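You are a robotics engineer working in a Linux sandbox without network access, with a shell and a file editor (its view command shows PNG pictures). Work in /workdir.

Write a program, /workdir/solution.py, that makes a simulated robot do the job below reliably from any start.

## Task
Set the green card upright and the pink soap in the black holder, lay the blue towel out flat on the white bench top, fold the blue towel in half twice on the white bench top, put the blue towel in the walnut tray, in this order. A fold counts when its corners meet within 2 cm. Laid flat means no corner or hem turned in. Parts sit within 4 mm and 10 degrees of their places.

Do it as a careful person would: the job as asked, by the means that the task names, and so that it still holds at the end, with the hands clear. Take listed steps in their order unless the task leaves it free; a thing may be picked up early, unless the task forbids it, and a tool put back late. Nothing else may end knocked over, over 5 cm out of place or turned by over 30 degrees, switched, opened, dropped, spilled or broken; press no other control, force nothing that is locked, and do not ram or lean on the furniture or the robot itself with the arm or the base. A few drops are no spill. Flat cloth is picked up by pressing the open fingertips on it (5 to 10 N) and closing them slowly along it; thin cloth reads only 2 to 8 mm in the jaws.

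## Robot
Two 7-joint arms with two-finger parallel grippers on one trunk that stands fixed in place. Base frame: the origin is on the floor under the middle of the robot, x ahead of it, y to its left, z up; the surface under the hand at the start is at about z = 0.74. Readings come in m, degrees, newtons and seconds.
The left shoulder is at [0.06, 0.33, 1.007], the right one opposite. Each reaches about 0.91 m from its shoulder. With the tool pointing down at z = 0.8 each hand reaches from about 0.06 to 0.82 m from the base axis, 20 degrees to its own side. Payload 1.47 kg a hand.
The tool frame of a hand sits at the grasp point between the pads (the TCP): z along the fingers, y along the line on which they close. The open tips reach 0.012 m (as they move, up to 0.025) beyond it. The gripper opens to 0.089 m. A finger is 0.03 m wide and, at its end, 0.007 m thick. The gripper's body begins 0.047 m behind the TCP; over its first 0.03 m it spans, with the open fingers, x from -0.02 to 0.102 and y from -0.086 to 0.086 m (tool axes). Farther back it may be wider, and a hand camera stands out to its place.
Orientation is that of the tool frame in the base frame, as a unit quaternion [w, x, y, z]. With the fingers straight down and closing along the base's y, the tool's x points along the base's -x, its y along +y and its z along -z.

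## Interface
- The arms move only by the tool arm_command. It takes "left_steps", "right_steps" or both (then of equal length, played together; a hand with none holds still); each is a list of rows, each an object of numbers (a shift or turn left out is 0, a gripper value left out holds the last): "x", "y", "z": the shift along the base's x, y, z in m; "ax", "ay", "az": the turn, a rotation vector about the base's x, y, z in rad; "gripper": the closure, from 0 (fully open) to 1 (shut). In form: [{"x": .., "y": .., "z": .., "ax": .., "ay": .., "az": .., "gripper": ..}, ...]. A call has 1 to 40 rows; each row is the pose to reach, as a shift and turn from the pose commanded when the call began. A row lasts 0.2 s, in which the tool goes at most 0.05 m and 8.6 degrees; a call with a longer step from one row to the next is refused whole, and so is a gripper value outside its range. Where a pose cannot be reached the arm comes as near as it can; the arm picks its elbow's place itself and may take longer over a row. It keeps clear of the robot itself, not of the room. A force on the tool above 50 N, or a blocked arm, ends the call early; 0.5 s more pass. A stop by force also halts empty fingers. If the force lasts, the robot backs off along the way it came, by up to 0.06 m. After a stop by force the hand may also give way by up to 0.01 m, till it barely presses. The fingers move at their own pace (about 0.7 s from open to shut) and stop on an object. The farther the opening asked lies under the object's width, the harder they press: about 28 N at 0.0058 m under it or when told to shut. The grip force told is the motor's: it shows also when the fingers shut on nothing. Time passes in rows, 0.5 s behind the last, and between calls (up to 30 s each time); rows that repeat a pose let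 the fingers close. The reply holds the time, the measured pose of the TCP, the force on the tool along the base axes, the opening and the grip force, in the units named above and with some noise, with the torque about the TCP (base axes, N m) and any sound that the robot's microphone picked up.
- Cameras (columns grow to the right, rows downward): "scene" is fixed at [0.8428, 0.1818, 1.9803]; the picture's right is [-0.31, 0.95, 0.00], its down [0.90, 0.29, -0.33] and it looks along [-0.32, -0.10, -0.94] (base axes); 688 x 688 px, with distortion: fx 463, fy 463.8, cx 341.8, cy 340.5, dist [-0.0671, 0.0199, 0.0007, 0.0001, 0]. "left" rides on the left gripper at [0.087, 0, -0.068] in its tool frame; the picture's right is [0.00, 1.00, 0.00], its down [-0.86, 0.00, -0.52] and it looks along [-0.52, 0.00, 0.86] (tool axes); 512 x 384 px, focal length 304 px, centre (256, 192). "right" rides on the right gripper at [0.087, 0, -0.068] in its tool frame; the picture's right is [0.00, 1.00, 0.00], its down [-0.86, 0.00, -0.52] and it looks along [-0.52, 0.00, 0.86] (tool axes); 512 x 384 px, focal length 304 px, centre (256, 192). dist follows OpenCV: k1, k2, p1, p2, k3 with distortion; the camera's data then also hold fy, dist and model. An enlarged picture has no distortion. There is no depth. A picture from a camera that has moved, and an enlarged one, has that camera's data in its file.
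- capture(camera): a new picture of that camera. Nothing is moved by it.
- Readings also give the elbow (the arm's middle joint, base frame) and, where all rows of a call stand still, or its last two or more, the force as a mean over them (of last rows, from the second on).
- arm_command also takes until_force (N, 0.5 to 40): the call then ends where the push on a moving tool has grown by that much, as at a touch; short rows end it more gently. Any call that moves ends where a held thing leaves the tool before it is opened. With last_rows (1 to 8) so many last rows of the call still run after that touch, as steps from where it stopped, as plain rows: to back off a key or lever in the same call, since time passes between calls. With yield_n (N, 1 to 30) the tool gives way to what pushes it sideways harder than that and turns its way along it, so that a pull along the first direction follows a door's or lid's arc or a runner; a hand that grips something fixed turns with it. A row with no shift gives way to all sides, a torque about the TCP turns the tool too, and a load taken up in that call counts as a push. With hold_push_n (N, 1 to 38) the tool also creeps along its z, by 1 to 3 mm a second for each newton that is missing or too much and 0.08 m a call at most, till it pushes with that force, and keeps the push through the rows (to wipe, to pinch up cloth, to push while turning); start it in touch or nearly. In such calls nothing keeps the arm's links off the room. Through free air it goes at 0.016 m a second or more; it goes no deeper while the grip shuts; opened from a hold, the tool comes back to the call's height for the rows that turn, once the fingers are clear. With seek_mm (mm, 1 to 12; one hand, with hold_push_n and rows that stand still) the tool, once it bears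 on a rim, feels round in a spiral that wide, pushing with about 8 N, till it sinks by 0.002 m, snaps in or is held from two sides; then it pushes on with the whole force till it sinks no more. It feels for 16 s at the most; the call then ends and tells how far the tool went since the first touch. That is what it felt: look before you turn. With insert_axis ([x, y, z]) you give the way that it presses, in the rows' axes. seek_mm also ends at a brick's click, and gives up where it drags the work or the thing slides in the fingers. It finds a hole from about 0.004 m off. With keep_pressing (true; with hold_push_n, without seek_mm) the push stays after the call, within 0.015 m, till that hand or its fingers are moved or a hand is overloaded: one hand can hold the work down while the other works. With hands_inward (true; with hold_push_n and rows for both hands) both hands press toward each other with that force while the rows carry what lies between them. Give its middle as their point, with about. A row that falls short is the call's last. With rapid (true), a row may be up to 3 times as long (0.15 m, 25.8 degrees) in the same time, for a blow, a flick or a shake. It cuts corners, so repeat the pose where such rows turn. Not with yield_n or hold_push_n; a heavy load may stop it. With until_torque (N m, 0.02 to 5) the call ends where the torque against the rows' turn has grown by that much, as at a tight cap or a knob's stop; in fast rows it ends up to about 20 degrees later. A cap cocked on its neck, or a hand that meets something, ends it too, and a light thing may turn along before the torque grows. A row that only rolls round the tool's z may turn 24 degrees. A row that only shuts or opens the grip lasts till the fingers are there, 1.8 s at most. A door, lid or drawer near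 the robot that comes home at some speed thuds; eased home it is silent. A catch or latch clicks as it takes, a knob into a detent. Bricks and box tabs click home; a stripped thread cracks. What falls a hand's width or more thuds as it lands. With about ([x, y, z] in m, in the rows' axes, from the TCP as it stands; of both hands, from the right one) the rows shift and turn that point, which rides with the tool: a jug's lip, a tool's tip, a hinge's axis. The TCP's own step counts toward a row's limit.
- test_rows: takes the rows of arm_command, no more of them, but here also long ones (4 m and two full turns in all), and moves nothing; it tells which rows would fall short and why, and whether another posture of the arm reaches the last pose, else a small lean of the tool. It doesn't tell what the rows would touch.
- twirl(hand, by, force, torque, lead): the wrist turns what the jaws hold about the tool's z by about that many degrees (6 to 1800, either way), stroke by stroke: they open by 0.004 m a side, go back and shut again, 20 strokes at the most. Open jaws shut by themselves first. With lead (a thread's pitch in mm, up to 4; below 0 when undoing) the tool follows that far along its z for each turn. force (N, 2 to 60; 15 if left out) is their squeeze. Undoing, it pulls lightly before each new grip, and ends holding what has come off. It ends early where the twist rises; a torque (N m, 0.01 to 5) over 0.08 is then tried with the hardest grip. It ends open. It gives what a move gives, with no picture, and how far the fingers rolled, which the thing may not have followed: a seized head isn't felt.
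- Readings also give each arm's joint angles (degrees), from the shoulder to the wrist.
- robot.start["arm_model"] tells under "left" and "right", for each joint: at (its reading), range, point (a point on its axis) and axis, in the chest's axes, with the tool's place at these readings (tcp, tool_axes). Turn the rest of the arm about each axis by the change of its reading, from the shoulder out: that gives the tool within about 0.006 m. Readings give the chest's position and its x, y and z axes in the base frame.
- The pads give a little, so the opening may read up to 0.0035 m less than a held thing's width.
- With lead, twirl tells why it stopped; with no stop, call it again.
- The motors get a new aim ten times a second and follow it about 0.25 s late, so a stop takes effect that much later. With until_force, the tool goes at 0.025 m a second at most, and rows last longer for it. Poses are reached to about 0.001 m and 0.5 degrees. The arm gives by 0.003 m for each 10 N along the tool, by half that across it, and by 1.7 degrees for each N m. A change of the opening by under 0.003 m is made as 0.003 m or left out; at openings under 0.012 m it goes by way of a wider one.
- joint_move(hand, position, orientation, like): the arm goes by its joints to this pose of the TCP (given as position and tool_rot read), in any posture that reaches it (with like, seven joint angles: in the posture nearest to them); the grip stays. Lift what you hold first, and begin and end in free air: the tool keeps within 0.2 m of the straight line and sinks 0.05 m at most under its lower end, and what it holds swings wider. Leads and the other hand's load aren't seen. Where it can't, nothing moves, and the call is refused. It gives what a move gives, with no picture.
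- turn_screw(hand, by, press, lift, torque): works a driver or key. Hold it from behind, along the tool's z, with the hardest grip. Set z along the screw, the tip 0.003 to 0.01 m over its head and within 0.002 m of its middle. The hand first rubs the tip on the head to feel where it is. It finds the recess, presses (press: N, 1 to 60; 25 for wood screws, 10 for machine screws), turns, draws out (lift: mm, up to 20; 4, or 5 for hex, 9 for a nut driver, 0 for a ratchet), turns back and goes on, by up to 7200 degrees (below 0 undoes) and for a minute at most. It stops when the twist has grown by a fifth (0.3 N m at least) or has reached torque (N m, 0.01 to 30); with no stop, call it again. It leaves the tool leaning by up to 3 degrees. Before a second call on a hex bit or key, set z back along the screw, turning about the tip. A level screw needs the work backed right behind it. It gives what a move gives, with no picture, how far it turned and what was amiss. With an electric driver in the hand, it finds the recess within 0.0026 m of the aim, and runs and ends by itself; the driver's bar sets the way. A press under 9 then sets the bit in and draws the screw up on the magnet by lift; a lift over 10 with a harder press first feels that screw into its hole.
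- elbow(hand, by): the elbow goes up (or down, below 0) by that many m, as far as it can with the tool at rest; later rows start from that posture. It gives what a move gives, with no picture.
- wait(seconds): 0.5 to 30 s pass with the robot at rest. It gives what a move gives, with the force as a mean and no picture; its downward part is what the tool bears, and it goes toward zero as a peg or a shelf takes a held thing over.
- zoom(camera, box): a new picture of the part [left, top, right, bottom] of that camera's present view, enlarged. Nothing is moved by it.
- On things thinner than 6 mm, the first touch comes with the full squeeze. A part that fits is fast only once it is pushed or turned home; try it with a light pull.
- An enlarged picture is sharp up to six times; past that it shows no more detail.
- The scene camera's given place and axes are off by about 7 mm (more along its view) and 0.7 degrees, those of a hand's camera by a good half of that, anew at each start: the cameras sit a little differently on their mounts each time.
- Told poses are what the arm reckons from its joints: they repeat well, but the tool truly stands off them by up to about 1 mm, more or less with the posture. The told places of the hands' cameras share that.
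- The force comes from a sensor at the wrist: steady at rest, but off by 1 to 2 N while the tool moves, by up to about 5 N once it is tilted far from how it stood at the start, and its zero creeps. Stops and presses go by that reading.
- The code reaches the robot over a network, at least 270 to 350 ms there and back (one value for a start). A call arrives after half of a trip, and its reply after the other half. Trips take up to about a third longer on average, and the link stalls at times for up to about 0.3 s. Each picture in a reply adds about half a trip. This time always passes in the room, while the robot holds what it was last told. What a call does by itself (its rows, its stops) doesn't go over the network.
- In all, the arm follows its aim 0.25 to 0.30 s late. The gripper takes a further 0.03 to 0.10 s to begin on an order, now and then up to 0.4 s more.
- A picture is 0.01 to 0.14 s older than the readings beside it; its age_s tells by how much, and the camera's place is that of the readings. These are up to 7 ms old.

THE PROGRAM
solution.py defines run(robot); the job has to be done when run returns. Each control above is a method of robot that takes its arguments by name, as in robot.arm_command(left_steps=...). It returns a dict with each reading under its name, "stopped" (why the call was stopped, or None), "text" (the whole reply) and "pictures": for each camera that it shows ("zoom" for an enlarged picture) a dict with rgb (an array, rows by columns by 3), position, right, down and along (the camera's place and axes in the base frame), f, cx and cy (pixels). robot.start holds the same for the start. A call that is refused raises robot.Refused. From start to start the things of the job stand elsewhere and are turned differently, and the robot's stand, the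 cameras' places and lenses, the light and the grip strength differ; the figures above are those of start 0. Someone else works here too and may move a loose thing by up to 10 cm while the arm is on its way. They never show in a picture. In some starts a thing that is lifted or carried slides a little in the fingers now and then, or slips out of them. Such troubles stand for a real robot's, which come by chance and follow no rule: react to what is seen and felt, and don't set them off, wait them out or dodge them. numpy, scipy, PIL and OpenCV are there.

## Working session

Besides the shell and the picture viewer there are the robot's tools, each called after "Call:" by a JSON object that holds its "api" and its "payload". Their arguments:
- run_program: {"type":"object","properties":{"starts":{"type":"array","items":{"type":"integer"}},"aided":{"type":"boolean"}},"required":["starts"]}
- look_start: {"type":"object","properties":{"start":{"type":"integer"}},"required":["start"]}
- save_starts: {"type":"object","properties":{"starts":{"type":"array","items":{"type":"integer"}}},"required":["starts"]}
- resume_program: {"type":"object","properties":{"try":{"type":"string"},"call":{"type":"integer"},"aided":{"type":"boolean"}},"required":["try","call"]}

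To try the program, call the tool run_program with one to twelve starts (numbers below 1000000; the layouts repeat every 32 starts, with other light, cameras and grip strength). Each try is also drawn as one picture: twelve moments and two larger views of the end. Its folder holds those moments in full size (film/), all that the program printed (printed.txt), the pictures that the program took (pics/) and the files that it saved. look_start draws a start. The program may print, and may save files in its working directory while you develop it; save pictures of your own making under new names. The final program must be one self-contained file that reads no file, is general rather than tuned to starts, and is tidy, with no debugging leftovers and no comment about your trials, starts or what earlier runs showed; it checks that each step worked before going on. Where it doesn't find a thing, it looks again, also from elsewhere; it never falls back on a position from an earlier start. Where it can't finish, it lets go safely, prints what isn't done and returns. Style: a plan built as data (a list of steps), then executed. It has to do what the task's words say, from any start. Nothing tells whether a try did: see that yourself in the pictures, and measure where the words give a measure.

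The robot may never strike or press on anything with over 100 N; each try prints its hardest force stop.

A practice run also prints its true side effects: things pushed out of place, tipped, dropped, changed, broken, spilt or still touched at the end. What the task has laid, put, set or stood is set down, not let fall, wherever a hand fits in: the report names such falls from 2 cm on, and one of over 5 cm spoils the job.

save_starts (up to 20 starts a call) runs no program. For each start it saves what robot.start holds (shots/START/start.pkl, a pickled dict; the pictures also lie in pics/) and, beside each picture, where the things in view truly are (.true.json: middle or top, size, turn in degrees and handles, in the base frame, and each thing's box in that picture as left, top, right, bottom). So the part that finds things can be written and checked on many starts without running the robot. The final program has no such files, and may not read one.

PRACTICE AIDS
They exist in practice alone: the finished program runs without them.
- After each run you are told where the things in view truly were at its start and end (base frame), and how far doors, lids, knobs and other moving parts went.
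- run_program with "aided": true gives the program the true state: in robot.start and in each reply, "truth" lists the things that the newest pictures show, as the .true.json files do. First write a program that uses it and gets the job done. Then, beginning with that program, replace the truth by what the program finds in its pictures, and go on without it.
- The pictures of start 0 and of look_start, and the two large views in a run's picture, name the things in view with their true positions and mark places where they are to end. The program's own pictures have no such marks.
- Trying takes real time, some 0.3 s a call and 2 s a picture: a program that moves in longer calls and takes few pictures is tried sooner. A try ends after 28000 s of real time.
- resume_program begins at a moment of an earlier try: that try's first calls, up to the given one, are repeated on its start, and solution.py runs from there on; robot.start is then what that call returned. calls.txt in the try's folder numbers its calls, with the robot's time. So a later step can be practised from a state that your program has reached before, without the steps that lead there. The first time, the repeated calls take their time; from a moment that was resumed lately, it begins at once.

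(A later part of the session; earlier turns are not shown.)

```bash
cd /workdir; cat src/j_fold.py src/k_plan.py
```

```text
# ---------------------------------------------------------------- folding the towel and putting it away

class Folder:
    """Folds the near end of the flat towel onto the far end, then its right side onto its left, and puts it in the tray."""

    DRAG = 0.01               # how far a fold draws the lower layers towards the crease
    SPRING = (0.041, 0.058)   # how far an edge springs forward when it is let go, in the first and the second fold
    SKEW = 0.005              # the upper half is laid to the left by part of what the second crease takes up
    TILT = 14.0               # with this tilt one fingertip is on the bench and the other on the pile
    BITE = 0.08               # the opening at which the folded towel is taken
    FLOOR = 0.005             # the height of the tray's floor
    MEET = 0.019              # how far apart corners may look that meet
    LIFT = [(0.04, 0.075, -10)]
    LAY = [(0.21, 0.075, -38), (0.1, 0.075, -38), (0.06, 0.045, -35), (0.047, 0.022, -10)]

    def __init__(self, cloth):
        self.cloth, self.rig, self.station, self.eyes = cloth, cloth.rig, cloth.station, cloth.eyes
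        self.overhang = 0.0

    def arch(self, starts, ends, shares, tilt=(0.0, 0.0)):
        """Poses on the arches along which the hands turn cloth over; their tilt fades on the way."""
        paths = {h: [] for h in starts}
        for (hand, start), share in product(starts.items(), shares):
            way = ends[hand] - start.position
            position = (start.position + way * (share + (1 - math.cos(math.pi * share)) / 2) / 2
                        + UP * 0.35 * np.linalg.norm(way) * math.sin(math.pi * share))
            paths[hand].append(self.cloth.passable(hand, start.but(position=position, lean=start.lean - np.multiply(tilt, share))))
        return paths

    def turn_over(self, bases, aim, z, tilt=(0.0, 0.0)):
        """Carries the held edge over to two corners and lets go where `aim` says. Returns the corners as seen on the way."""
        starts = {h: self.rig.pose(h) for h in HANDS}
        self.rig.go(self.arch(starts, aim(bases), np.linspace(0.1, 0.7, 6), tilt), 0.12)
        self.cloth.check_grips()
        seen = {h: self.cloth.close_look(h, corner, z, 0.05) for h, corner in bases.items()}
        if not any(seen.values()):
            raise Trouble("the towel's corners are not where they were")
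        bases = {h: seen[h] or bases[h].moved(seen[other(h)].tip - bases[other(h)].tip) for h in HANDS}
        self.rig.go(self.arch(starts, aim(bases), (0.8, 0.9, 1.0), tilt), 0.08)
        self.cloth.check_grips()
        dev_over(self, bases)  # DEV
        self.cloth.let_go(HANDS)
        return bases

    def pull(self, hem, way):
        """How far the flat towel can be drawn in by its near hem, so that the folds are in easier reach."""
        room = Room(self.station)

        def allowed(pull):
            line = np.linspace(*hem, 20) - way * pull
            return (line[:, 0].min() > 0.19 and (line + way * LENGTH)[:, 0].max() > 0.6
                    and room.bench.margin(line + way * LENGTH / 2).min() > 0.05 and room.grid.read(room.space, line).min() > 0.004)

        return max(takewhile(allowed, np.arange(0.01, 0.25, 0.01)), default=0.0)

    def first_fold(self):
        near_left, near_right, far_right, far_left = self.cloth.sheet(TOP + 0.005)[1]
        hem, way = unit(near_right.tip - near_left.tip), direction(self.cloth.yaw)
        self.cloth.take_corners({"left": near_left, "right": near_right}, {"left": hem, "right": -hem})
        span = self.cloth.edge()[2]
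        pull = self.pull(np.array([near_left.tip, near_right.tip]), way)
        self.rig.go({h: [self.cloth.passable(h, self.rig.pose(h).but(at_height(-way * pull * share, 0.0), z=TOP + 0.025))
                         for share in (0.1, 0.55, 1.0)] for h in HANDS}, 0.15)

        def aim(bases):
            side = unit(bases["left"].tip - bases["right"].tip)
            centre = (bases["left"].tip + bases["right"].tip) / 2 + self.SPRING[0] * across(side) + self.SKEW * side
            side = direction(angle_of(side) + math.degrees(self.SKEW / 0.2))
            return {h: at_height(centre + SIDE[h] * span / 2 * side, TOP + 0.017) for h in HANDS}

        shift = -way * (pull + self.DRAG)
        self.cloth.centre = self.cloth.centre + shift + way * LENGTH / 4
        self.turn_over({"left": far_left.moved(shift), "right": far_right.moved(shift)}, aim, TOP + 0.005)

    def side_pinches(self, near, far, lean):
        """The two grips on the right side of the once folded towel; the near hand leans away from the far one."""
        hem = unit(near.tip - far.tip)
        inward = across(-hem)
        how = dict(height=0.017, sweep=0.021 * inward)
        return [Pinch(near.tip - 0.028 * hem + 0.017 * inward, -hem, tilt=self.TILT * inward - lean * hem, **how),
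                Pinch(far.tip + 0.022 * hem + 0.017 * inward, hem, tilt=self.TILT * inward, **how)]

    def share_out(self, near, far, way):
        """For the second fold: the near and the far hand, how far the near one leans, and which way round each is."""
        options = []
        for hands, lean in product((HANDS, HANDS[::-1]), range(0, 37, 6)):
            pinches = dict(zip(hands, self.side_pinches(near, far, lean)))
            costs, facings = zip(*(self.cloth.approach(h, pinch) for h, pinch in pinches.items()))
            starts = {h: self.cloth.pose_for(h, pinches[h], facing) for h, facing in zip(hands, facings)}
            paths = self.arch(starts, {h: start.position + at_height(0.21 * way, 0.04) for h, start in starts.items()},
                              (0.0, 0.5, 1.0), self.TILT * way)
            stages = [dict(zip(hands, poses)) for poses in zip(*paths.values())]
            stages.append({h: self.rig.leaning(h, start.but(z=TOP + 0.13)) for h, start in starts.items()})
            cost = (sum(costs) + sum(self.cloth.effort(h, path[-1]) for h, path in paths.items())
                    + 600 * max(0.035 - min(self.rig.gap(stage, False) for stage in stages), 0)
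                    + 40 * max(-min(self.rig.gap(stage) for stage in stages), 0))
            options.append((cost, hands, lean, dict(zip(hands, facings))))
        log('  second fold', min(options, key=lambda option: option[0]))  # DEV
        return min(options, key=lambda option: option[0])[1:]

    def second_fold(self):
        near_left, near_right, far_right, far_left = self.cloth.sheet(TOP + 0.01)[1]
        way = across(direction(self.cloth.yaw))
        (near, far), lean, facings = self.share_out(near_right, far_right, way)
        self.cloth.hover(dict(zip((near, far), self.side_pinches(near_right, far_right, lean))), facings)
        closer = [self.cloth.close_look(h, corner, TOP + 0.008) for h, corner in ((near, near_right), (far, far_right))]
        if not closer[1]:
            raise Trouble("a corner of the towel is not where it was")
        closer[0] = closer[0] or near_right.moved(closer[1].tip - far_right.tip)
        self.cloth.pinch(dict(zip((near, far), self.side_pinches(*closer, lean))), facings)
        span = self.cloth.edge()[2]

        def aim(bases):
            hem = unit(bases[near].tip - bases[far].tip)
            place = bases[far].tip + 0.02 * hem + self.SPRING[1] * across(hem)
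            return {far: at_height(place, TOP + 0.06), near: at_height(place + span * hem, TOP + 0.06)}

        shift = way * self.DRAG / 2
        self.cloth.centre = self.cloth.centre + shift + way * WIDTH / 4
        base = self.turn_over({near: near_left.moved(shift), far: far_left.moved(shift)}, aim, TOP + 0.01, self.TILT * way)[far]
        corner = far_left.moved(base.tip - far_left.tip)
        self.overhang = ((self.cloth.layers(far, corner, TOP + 0.015)[1] - base.tip) @ way).max()
        log('  overhang %.1f' % (self.overhang * 1000))  # DEV
        self.smooth(corner, 0.0)

    def smooth(self, corner, floor):
        """Walks the top layer out to the open corner with two fingertips, in strokes, till it follows no further."""
        along = direction(self.cloth.yaw)
        way, lags = across(along), [1.0]

        def stroke(top):
            return Pinch(top - 0.027 * along - 0.034 * way, -along, 0.042, 4.5, height=floor + 0.018)

        _, facing, hand = min((*self.cloth.approach(h, stroke(corner.tip)), h) for h in HANDS)
        for _ in range(4):
            self.cloth.hover({hand: stroke(corner.tip - 0.01 * way)}, {hand: facing})
            top, outer = self.cloth.layers(hand, corner, TOP + floor + 0.018)
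            lags.append(((outer - top) @ way).max())
            if lags[-1] < 0.009 or lags[-1] > lags[-2] - 0.003:
                break
            self.cloth.walk(hand, stroke(top), facing, min(lags[-1] - 0.003, 0.016) * way)
            corner = corner.moved(outer[1] - corner.tip)

    def spread(self, corner, z):
        """How far apart the layers' tips are at a corner."""
        tips = np.vstack(self.cloth.layers("scene", corner, z))
        return distance_matrix(tips, tips).max()

    def folded(self, sides, open_corners, z):
        """Whether the towel has its near, right, far and left side of these lengths, and its corners meet."""
        outline, corners = self.cloth.sheet(z)
        tips = np.array([corner.tip for corner in corners])
        lengths, filled = np.linalg.norm(tips - np.roll(tips, -1, 0), axis=1), outline.area / cv2.contourArea(tips.astype(np.float32))
        log('  sides', (lengths * 1000).round(1), 'filled %.3f yaw %.0f' % (filled, self.cloth.yaw), tips.mean(0).round(3))  # DEV
        dev_measure(self, tips)  # DEV
        return (np.all(np.abs(lengths - sides) < 0.02) and 0.94 < filled < 1.16
                and all(self.spread(corners[index], z) < self.MEET for index in open_corners))

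    def folded_once(self):
        return self.folded((0.295, 0.215, 0.3, 0.215), (2, 3), TOP + 0.01)

    def folded_twice(self, floor=0.0):
        return self.folded((0.14, 0.217, 0.14, 0.217), (3,), TOP + floor + 0.018) and self.overhang < 0.014

    def crease_pinch(self, towel):
        """The grip on the middle of the second crease: one finger holds the pile down while the other pushes the crease up."""
        along, inward = towel.axes[:2, :2].T
        return Pinch(towel.origin[:2] + (self.BITE / 2 - 0.008) * inward, -along, self.BITE, 10.0,
                     self.TILT * inward, 0.015, (self.BITE - 0.02) / 2 * inward)

    def bed(self, towel):
        """Where the middle of the crease is to lie in the tray."""
        tray = self.station.where(TRAY)
        return Frame.level(tray.origin, towel.yaw + wrap(tray.yaw - towel.yaw, 180)) @ Frame.level((0.0, -WIDTH / 4, 0.0), 0)

    def carrying(self, hand, facing, towel, stops):
        """Poses of the hand that holds the crease, each by its distance from the place of the crease, its height and its lean."""
        return [self.rig.leaning(hand, Pose(towel.outward((0.0, y, z)), towel.yaw + facing - 180, lean * towel.axes[:2, 1]),
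                                 towel.axes[:2, 0]) for y, z, lean in stops]

    def take_crease(self):
        """Pinches all layers of the folded towel at its second crease. Returns the hand and where the crease lies."""
        _, near, far, _ = (corner.tip for corner in self.cloth.sheet(TOP + 0.015)[1])
        towel, options = Frame.level(at_height((near + far) / 2, TOP), angle_of(far - near)), []
        for hand in HANDS:
            cost, facing = self.cloth.approach(hand, self.crease_pinch(towel))
            path = self.carrying(hand, facing, towel, self.LIFT) + self.carrying(hand, facing, self.bed(towel), self.LAY)
            options.append((cost + sum(self.cloth.effort(hand, pose) for pose in path) + 3 * (hand == "left"), hand, facing))
        log('  carrier', options)  # DEV
        _, hand, facing = min(options)
        self.cloth.hover({hand: self.crease_pinch(towel)}, {hand: facing})
        outline = Outline(self.eyes.look(hand), towel.origin, 0.08, TOP + 0.015)
        edge = towel.inward(np.insert(outline.border[outline.known], 2, TOP, axis=1))
        edge = edge[(np.abs(edge[:, 0]) < 0.04) & (np.abs(edge[:, 1]) < 0.025), 1]
        if len(edge) < 8:
            raise Trouble("the towel's crease is not where it was")
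        towel.origin += np.median(edge) * towel.axes[:, 1]
        self.cloth.pinch({hand: self.crease_pinch(towel)}, {hand: facing})
        if self.rig.opening(hand) < 0.012:
            self.spread_crease(hand, towel)
            raise Trouble("the fingers hold only some of the layers")
        return hand, towel

    def spread_crease(self, hand, towel):
        """Lets go of the crease the way it was taken."""
        pose, travel = self.rig.pose(hand), self.BITE - 0.02
        self.rig.play({hand: [pose.but(-towel.axes[:, 1] * share * travel / 2, opening=0.02 + share * travel)
                              for share in (0.25, 0.5, 0.75, 1.0)]})
        self.cloth.let_go([hand], self.BITE)

    def put_away(self):
        """Lays the folded towel in the tray, crease first; the fingers lean so that the hanging layers do not shift."""
        hand, towel = self.take_crease()
        path = partial(self.carrying, hand, self.cloth.holding[hand])
        self.rig.go({hand: path(towel, self.LIFT) + path(self.bed(towel), self.LAY[:1])}, 0.12)
        self.cloth.check_grips()
        self.station.look_again(TRAY)
        self.rig.go({hand: path(self.bed(towel), self.LAY)}, 0.08)
        self.cloth.check_grips()
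        self.cloth.centre, self.cloth.yaw = self.station.where(TRAY).origin[:2], self.bed(towel).yaw
        self.spread_crease(hand, self.bed(towel))
        self.smooth(self.cloth.sheet(TOP + 0.02)[1][3], self.FLOOR)

    def in_tray(self):
        self.station.look_again(TRAY)
        border = np.insert(self.cloth.look(TOP + 0.02).border, 2, TOP, axis=1)
        over = (np.abs(self.station.where(TRAY).inward(border)) - TRAY.size / 2)[:, :2].max()
        log('  over the rim', round(over * 1000, 1))  # DEV
        return over < -0.004 and self.folded_twice(self.FLOOR)


# ---------------------------------------------------------------- the plan

class Step(NamedTuple):
    words: str
    act: Callable
    check: Callable
    tries: int
    builds_on_last: bool = False
    lasts: Callable = None


def plan(fitter, spreader, folder):
    return [Step("get ready", fitter.station.prepare, fitter.station.ready, 3),
            Step("set the green card upright in the black holder", partial(fitter.place, CARD_PART),
                 partial(fitter.seated, CARD_PART), 5, lasts=partial(fitter.in_holder, CARD_PART)),
            Step("set the pink soap in the black holder", partial(fitter.place, SOAP_PART),
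                 partial(fitter.seated, SOAP_PART), 5, lasts=partial(fitter.in_holder, SOAP_PART)),
            Step("lay the blue towel out flat", spreader.spread, spreader.lies_flat, 12),
            Step("fold the blue towel in half", folder.first_fold, folder.folded_once, 7, builds_on_last=True),
            Step("fold the blue towel in half again", folder.second_fold, folder.folded_twice, 6, builds_on_last=True),
            Step("put the blue towel in the walnut tray", folder.put_away, folder.in_tray, 6, builds_on_last=True)]


def attempt(action):
    """What an action returns, or None where it went wrong."""
    try:
        return action()
    except Exception as trouble:
        log('TROUBLE', trouble if isinstance(trouble, Trouble) else traceback.format_exc())  # DEV
        print("trouble:", trouble)
        return None


def execute(steps, station, cloth):
    """Works through the steps, going back as far as a failure has undone them. Returns those that are left."""
    index, tries = 0, [0] * len(steps)
    index = dev_begin(station, cloth)  # DEV
    while index < len(steps) and tries[index] < steps[index].tries:
        step = steps[index]
        tries[index] += 1
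        dev_step(station, cloth, index, step)  # DEV
        attempt(step.act)
        attempt(cloth.put_down)
        attempt(station.survey)
        if attempt(step.check):
            index += 1
        else:
            log('FAILED', step.words)  # DEV
            while steps[index].builds_on_last and not attempt(steps[index - 1].check):
                index -= 1
        index = next((i for i, done in enumerate(steps[:index]) if done.lasts and not attempt(done.lasts)), index)
    return steps[index:]


def run(robot):
    station = Station(robot)
    fitter, cloth = Fitter(station), Cloth(station)
    left = execute(plan(fitter, Spreader(cloth), Folder(cloth)), station, cloth)
    for action in (fitter.put_back, cloth.put_down, station.park):
        attempt(action)
    dev_end(station, cloth, left)  # DEV
    for step in left:
        print("not done:", step.words)
```

```bash
cd /workdir; cat src/a_base.py src/b_rig.py
```

```text
import math
from copy import copy
from functools import cached_property, partial
from itertools import cycle, product, takewhile
from typing import Callable, NamedTuple

import cv2
import numpy as np
from scipy import ndimage, optimize
from scipy.spatial import KDTree, distance_matrix
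from scipy.spatial.transform import Rotation

HANDS = ("left", "right")
UP = np.array([0.0, 0.0, 1.0])
MAX_OPENING = 0.089
TIPS = 0.025
TOP = 0.74


# ---------------------------------------------------------------- geometry

def other(hand):
    return HANDS[1 - HANDS.index(hand)]


def unit(v):
    v = np.asarray(v, float)
    return v / max(np.linalg.norm(v), 1e-12)


def wrap(angle, period=360.0):
    return (angle + period / 2) % period - period / 2


def direction(angle):
    return np.array([math.cos(math.radians(angle)), math.sin(math.radians(angle))])


def angle_of(v):
    return math.degrees(math.atan2(v[1], v[0]))


def across(v):
    return np.array([-v[1], v[0]])


def at_height(xy, z):
    return np.array([xy[0], xy[1], z], float)


def turn(vector):
    return cv2.Rodrigues(np.asarray(vector, float))[0]


def turn_vector(matrix):
    return Rotation.from_matrix(matrix).as_rotvec()


def tool_axes(heading, lean=(0.0, 0.0)):
    """Fingers down with the camera side towards `heading`, then the tips swung along `lean` (degrees)."""
    x = at_height(direction(heading), 0.0)
    upright = np.column_stack([x, np.cross(-UP, x), -UP])
    return turn(np.radians([lean[1], -lean[0], 0.0])) @ upright


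def tip_reach(opening):
    """How far the fingertips stand beyond the tool point."""
    return TIPS - 0.013 * (opening / MAX_OPENING) ** 2


def box_corners(box):
    return np.array(list(product(*np.transpose(box))))


class Frame:
    """A place with three axes."""

    def __init__(self, origin, axes):
        self.origin, self.axes = np.array(origin, float), np.array(axes, float)

    @classmethod
    def level(cls, origin, yaw):
        return cls(origin, turn(UP * math.radians(yaw)))

    @property
    def yaw(self):
        return angle_of(self.axes[:, 0])

    @property
    def tilt(self):
        return math.degrees(math.acos(min(1.0, abs(self.axes[2, 2]))))

    def outward(self, points):
        return np.asarray(points, float) @ self.axes.T + self.origin

    def inward(self, points):
        return (np.asarray(points, float) - self.origin) @ self.axes

    def inverse(self):
        return Frame(self.inward(np.zeros(3)), self.axes.T)

    def __matmul__(self, other):
        return Frame(self.outward(other.origin), self.axes @ other.axes)


class Chain:
    """Kinematics of one arm."""

    def __init__(self, model, chest, chest_axes):
        frame = np.array(chest_axes, float).T
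        self.zero = np.radians(model["at"])
        self.limits = np.radians(model["range"])
        self.points = np.array(model["point"]) @ frame.T + chest
        self.axes = np.array([unit(frame @ a) for a in model["axis"]])
        self.tcp = frame @ model["tcp"] + chest
        self.tool = Rotation.from_matrix(frame @ np.array(model["tool_axes"]).T).as_matrix()
        self.shoulder = self.points[0]
        self.spin = np.sign(self.axes[0][2])

    def forward(self, q):
        rot, shift = np.eye(3), np.zeros(3)
        points, axes = np.empty((7, 3)), np.empty((7, 3))
        for i in range(7):
            points[i], axes[i] = rot @ self.points[i] + shift, rot @ self.axes[i]
            step = turn(axes[i] * (q[i] - self.zero[i]))
            rot, shift = step @ rot, step @ (shift - points[i]) + points[i]
        return rot @ self.tcp + shift, rot @ self.tool, points, axes

    def azimuth(self, position):
        return angle_of(np.asarray(position)[:2] - self.shoulder[:2])

    def overreach(self, tips, leans):
        """By how much the arm is too short for fingertips at a place, with each of these leans of the fingers."""
        leans = np.radians(leans)
        size = np.linalg.norm(leans, axis=-1, keepdims=True)
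        offset = tips - self.shoulder
        along = np.concatenate([leans * np.sinc(size / np.pi), -np.cos(size)], -1) @ offset
        return np.maximum(np.hypot(along - 0.272, np.sqrt(offset @ offset - along ** 2) - 0.076) - 0.625, 0.0)

    def solve(self, position, axes, seed=None):
        """Elbow-up joint angles for a pose, or None."""
        if seed is None:
            azimuth = self.azimuth(position)
            roll = self.spin * wrap(azimuth - angle_of(axes[:, 0]))
            seed = np.radians([self.spin * azimuth, 20.0, 0.0, 100.0, 0.0, 80.0, roll])
        q = np.array(seed, float)
        for _ in range(40):
            tcp, tool, points, joint_axes = self.forward(q)
            error = np.r_[position - tcp, 0.3 * cv2.Rodrigues(axes @ tool.T)[0].ravel(), -0.02 * q[2]]
            if np.linalg.norm(error[:6]) < 3e-4 and abs(q[2]) < 0.02:
                return q
            jacobian = np.vstack([np.cross(joint_axes, tcp - points).T, 0.3 * joint_axes.T, 0.02 * np.eye(7)[2]])
            step = np.linalg.solve(jacobian.T @ jacobian + 1e-5 * np.eye(7), jacobian.T @ error)
            q = np.clip(q + step * min(1.0, 0.4 / np.abs(step).max()), self.limits[:, 0] + 0.05, self.limits[:, 1] - 0.05)
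            q[3] = max(q[3], math.radians(32.0))
        return None


# ---------------------------------------------------------------- the robot

class Trouble(Exception):
    """A step did not go as planned."""


class Pose:
    """A hand's place: where its shut fingertips are, the heading of its camera side, the fingers' lean, the opening."""

    BALLS = np.array([(0.0, 0.0, 0.0, 0.03), (0.0, -0.03, -0.05, 0.03), (0.0, 0.03, -0.05, 0.03), (0.085, 0.0, -0.07, 0.03),
                      (0.0, 0.0, -0.1, 0.05), (0.0, 0.0, -0.17, 0.055), (0.0, 0.0, -0.24, 0.06)])

    def __init__(self, position, heading, lean=(0.0, 0.0), opening=None):
        self.position = np.array(position, float)
        self.heading = float(heading)
        self.lean = np.array(lean, float)
        self.opening = opening

    @classmethod
    def of(cls, tool):
        fingers = tool.axes[:, 2]
        lean = unit(fingers[:2]) * math.degrees(math.atan2(np.linalg.norm(fingers[:2]), -fingers[2]))
        upright = turn(np.radians([-lean[1], lean[0], 0.0])) @ tool.axes
        return cls(tool.origin + TIPS * fingers, angle_of(upright[:, 0]), lean)

    @cached_property
    def axes(self):
        return tool_axes(self.heading, self.lean)

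    @property
    def tcp(self):
        return self.position - TIPS * self.axes[:, 2]

    @property
    def tool(self):
        return Frame(self.tcp, self.axes)

    def but(self, shift=(0.0, 0.0, 0.0), z=None, **changes):
        fields = dict(position=self.position, heading=self.heading, lean=self.lean, opening=None)
        fields.update(changes)
        pose = Pose(**fields)
        pose.position += shift
        if z is not None:
            pose.position[2] = z
        return pose

    def clearance(self, points, opening):
        """The least distance from the hand, with its camera, to these points."""
        if not len(points):
            return 1.0
        local, half = self.tool.inward(points), opening / 2
        local[:, 1] = np.abs(local[:, 1])
        parts = np.array([[(-0.016, 0.0, -0.03), (0.016, half + 0.012, tip_reach(opening))],
                          [(-0.02, 0.0, -0.2), (0.02, half + 0.042, -0.022)],
                          [(-0.04, 0.0, -0.2), (0.105, 0.045, -0.047)]])
        outside = np.maximum(parts[:, :1] - local, local - parts[:, 1:])
        return float((np.linalg.norm(np.maximum(outside, 0), axis=2) + np.minimum(outside.max(2), 0)).min())


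class Rig:
    """The robot's calls, with its newest readings."""

    def __init__(self, robot):
        self.robot = robot
        self.state = dict(robot.start)
        chest = np.array(self.state["chest position"], float)
        self.chain = {h: Chain(robot.start["arm_model"][h], chest, self.state["chest axes"]) for h in HANDS}

    def call(self, control, **arguments):
        reply = getattr(self.robot, control)(**arguments)
        self.state.update(reply)
        return reply

    def tool(self, hand):
        w, x, y, z = self.state[hand + "_tool_rot"]
        return Frame(self.state[hand + "_position"], Rotation.from_quat([x, y, z, w]).as_matrix())

    def pose(self, hand):
        return Pose.of(self.tool(hand))

    def position(self, hand):
        return self.pose(hand).position

    def opening(self, hand):
        return self.state[hand + "_opening"]

    def force(self, hand):
        return np.array(self.state[hand + "_ft_force"], float)

    def joints(self, hand):
        return np.array(self.state[hand + "_joint angles"], float)

    def solids(self, hand):
        """Sets of points whose hulls hold the arm's links, the hand and its camera."""
        joints, tool = self.chain[hand].forward(np.radians(self.joints(hand)))[2], self.tool(hand)
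        ball = 0.068 * np.array([unit(way) for way in product((-1, 0, 1), repeat=3)])
        line = [joints[0], joints[3], joints[4], joints[5], joints[6], tool.outward(UP * -0.14)]
        links = [np.vstack([a + ball, b + ball]) for a, b in zip(line, line[1:])]
        parts = [[(-0.02, -0.03, -0.05), (0.02, 0.03, TIPS)], [(-0.04, -0.065, -0.14), (0.04, 0.065, -0.03)],
                 [(0.0, -0.025, -0.1), (0.115, 0.025, -0.045)]]
        return links + [tool.outward(box_corners(part)) for part in parts]

    def roll(self, hand, pose):
        """The wrist's turn away from its middle."""
        return wrap(pose.heading - self.chain[hand].azimuth(pose.position))

    def leaning(self, hand, pose, line=None):
        """The pose with the fingers swung outward, along `line` if given, as far as the arm needs to reach it."""
        outward = unit((pose.position - self.chain[hand].shoulder)[:2])
        way = outward if line is None else line * np.copysign(1.0, line @ outward)
        leans = pose.lean + np.arange(0.0, 56.0)[:, None] * way
        return pose.but(lean=leans[np.argmin(self.chain[hand].overreach(pose.position, leans))], opening=pose.opening)

    def gap(self, poses, forearms=True):
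        """The room between the arms, with these hands at these poses and any other where it is."""
        balls = []
        for hand, chain in self.chain.items():
            pose = poses.get(hand) or self.pose(hand)
            balls.append(np.column_stack([pose.tool.outward(Pose.BALLS[:, :3]), Pose.BALLS[:, 3]]))
            joints = chain.solve(pose.tcp, pose.axes) if forearms else None
            if joints is not None:
                elbow, wrist = chain.forward(joints)[2][[3, 5]]
                balls[-1] = np.vstack([balls[-1], np.insert(np.linspace(elbow, wrist, 8), 3, 0.06, axis=1)])
        return (distance_matrix(balls[0][:, :3], balls[1][:, :3]) - balls[0][:, 3:] - balls[1][:, 3]).min()

    def between(self, hand, a, b, share):
        """The pose part way from a to b, with the wrist turning the way that its range allows."""
        chain = self.chain[hand]
        sweep = wrap(chain.azimuth(b.position) - chain.azimuth(a.position)) + self.roll(hand, b) - self.roll(hand, a)
        return Pose(a.position + share * (b.position - a.position), a.heading + share * sweep,
                    a.lean + share * (b.lean - a.lean), b.opening)

    def sample(self, paths, speed):
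        """Poses one row apart along the hands' paths."""
        last = {h: self.pose(h) for h in paths}
        rows = {h: [] for h in paths}
        for leg in range(max(len(p) for p in paths.values())):
            goals = {h: p[min(leg, len(p) - 1)] for h, p in paths.items()}
            count = 1
            for h, goal in goals.items():
                half = self.between(h, last[h], goal, 0.5)
                spin = 2 * math.hypot(half.heading - last[h].heading, np.linalg.norm(half.lean - last[h].lean))
                shift = np.linalg.norm(goal.position - last[h].position) + TIPS * math.radians(spin) * 0.5
                count = max(count, math.ceil(shift / min(0.2 * speed, 0.045)), math.ceil(spin / 7.5))
            for h, goal in goals.items():
                rows[h] += [self.between(h, last[h], goal, (i + 1) / count) for i in range(count)]
            last = goals
        return rows

    @staticmethod
    def row(pose, tool):
        values = np.r_[pose.tcp - tool.origin, turn_vector(pose.axes @ tool.axes.T)]
        row = dict(zip(("x", "y", "z", "ax", "ay", "az"), values.tolist()))
        if pose.opening is not None:
            row["gripper"] = float(np.clip(1.0 - pose.opening / MAX_OPENING, 0.0, 1.0))
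        return row

    def miss(self, hand, pose):
        """How far the hand is from a pose, in rows."""
        tool = self.tool(hand)
        spin = np.degrees(np.linalg.norm(turn_vector(pose.axes @ tool.axes.T)))
        return max(np.linalg.norm(pose.tcp - tool.origin) / 0.05, spin / 8.6)

    def play(self, rows, **options):
        """Sends poses as rows, in as few calls as may be. Returns why the arms stopped, or None."""
        rows = {h: list(poses) for h, poses in rows.items()}
        while all(rows.values()):
            gap = max(self.miss(h, poses[0]) for h, poses in rows.items())
            if gap > 1.8:
                return "an arm fell short"
            steps = {}
            for h, poses in rows.items():
                if gap > 0.98:
                    poses.insert(0, self.between(h, self.pose(h), poses[0], 0.5))
                tool = self.tool(h)
                near = takewhile(lambda p: np.linalg.norm(turn_vector(p.axes @ tool.axes.T)) < 2.8, poses[:40])
                steps[h] = [self.row(pose, tool) for pose in near]
            count = min(len(s) for s in steps.values())
            reply = self.call("arm_command", **{h + "_steps": s[:count] for h, s in steps.items()}, **options)
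            if reply["stopped"]:
                return reply["stopped"]
            rows = {h: poses[count:] for h, poses in rows.items()}
        return None

    def move(self, paths, speed=0.235, **options):
        rows = self.sample(paths, speed)
        room = min(self.gap(dict(zip(rows, poses)), False) for poses in zip(*rows.values()))
        if room < min(0.005, self.gap({}, False) - 0.002):
            return "the hands would meet"
        return self.play(rows, **options)

    def go(self, paths, speed=0.235):
        """A move that has to arrive."""
        stopped = self.move(paths, speed)
        if stopped or any(self.miss(h, path[-1]) > 0.4 for h, path in paths.items()):
            raise Trouble(stopped or "an arm fell short")

    def route(self, hand, goal, height):
        """Up to a safe height, over, and down to the goal."""
        start, goal = self.pose(hand), self.leaning(hand, goal)
        if np.linalg.norm((goal.position - start.position)[:2]) < 0.012 and abs(wrap(goal.heading - start.heading)) < 6:
            return [goal] * 3
        return [self.leaning(hand, start.but(z=max(height, start.position[2]))),
                self.leaning(hand, goal.but(z=max(height, goal.position[2]), opening=goal.opening)), goal]

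    def travel(self, goals, height=TOP + 0.13):
        self.go({h: self.route(h, goal, height) for h, goal in goals.items()})

    def grip(self, openings):
        self.play({h: [self.pose(h).but(opening=opening)] for h, opening in openings.items()})

    def rise(self, hands, z, speed=0.18):
        low = [h for h in hands if self.position(h)[2] < z - 0.005]
        if low:
            self.play(self.sample({h: [self.leaning(h, self.pose(h).but(z=z))] for h in low}, speed))

    def unwind(self, hand, pose):
        """Goes to a pose by the joints, ending with the elbow up."""
        self.rise([hand], TOP + 0.18)
        if self.position(hand)[2] < TOP + 0.14:
            raise Trouble(f"the {hand} hand cannot rise")
        joints = self.chain[hand].solve(pose.tcp, pose.axes)
        x, y, z, w = Rotation.from_matrix(pose.axes).as_quat().tolist()
        try:
            self.call("joint_move", hand=hand, position=pose.tcp.tolist(), orientation=[w, x, y, z],
                      like=np.degrees(joints).tolist())
        except self.robot.Refused:
            self.move({hand: [pose]})
```

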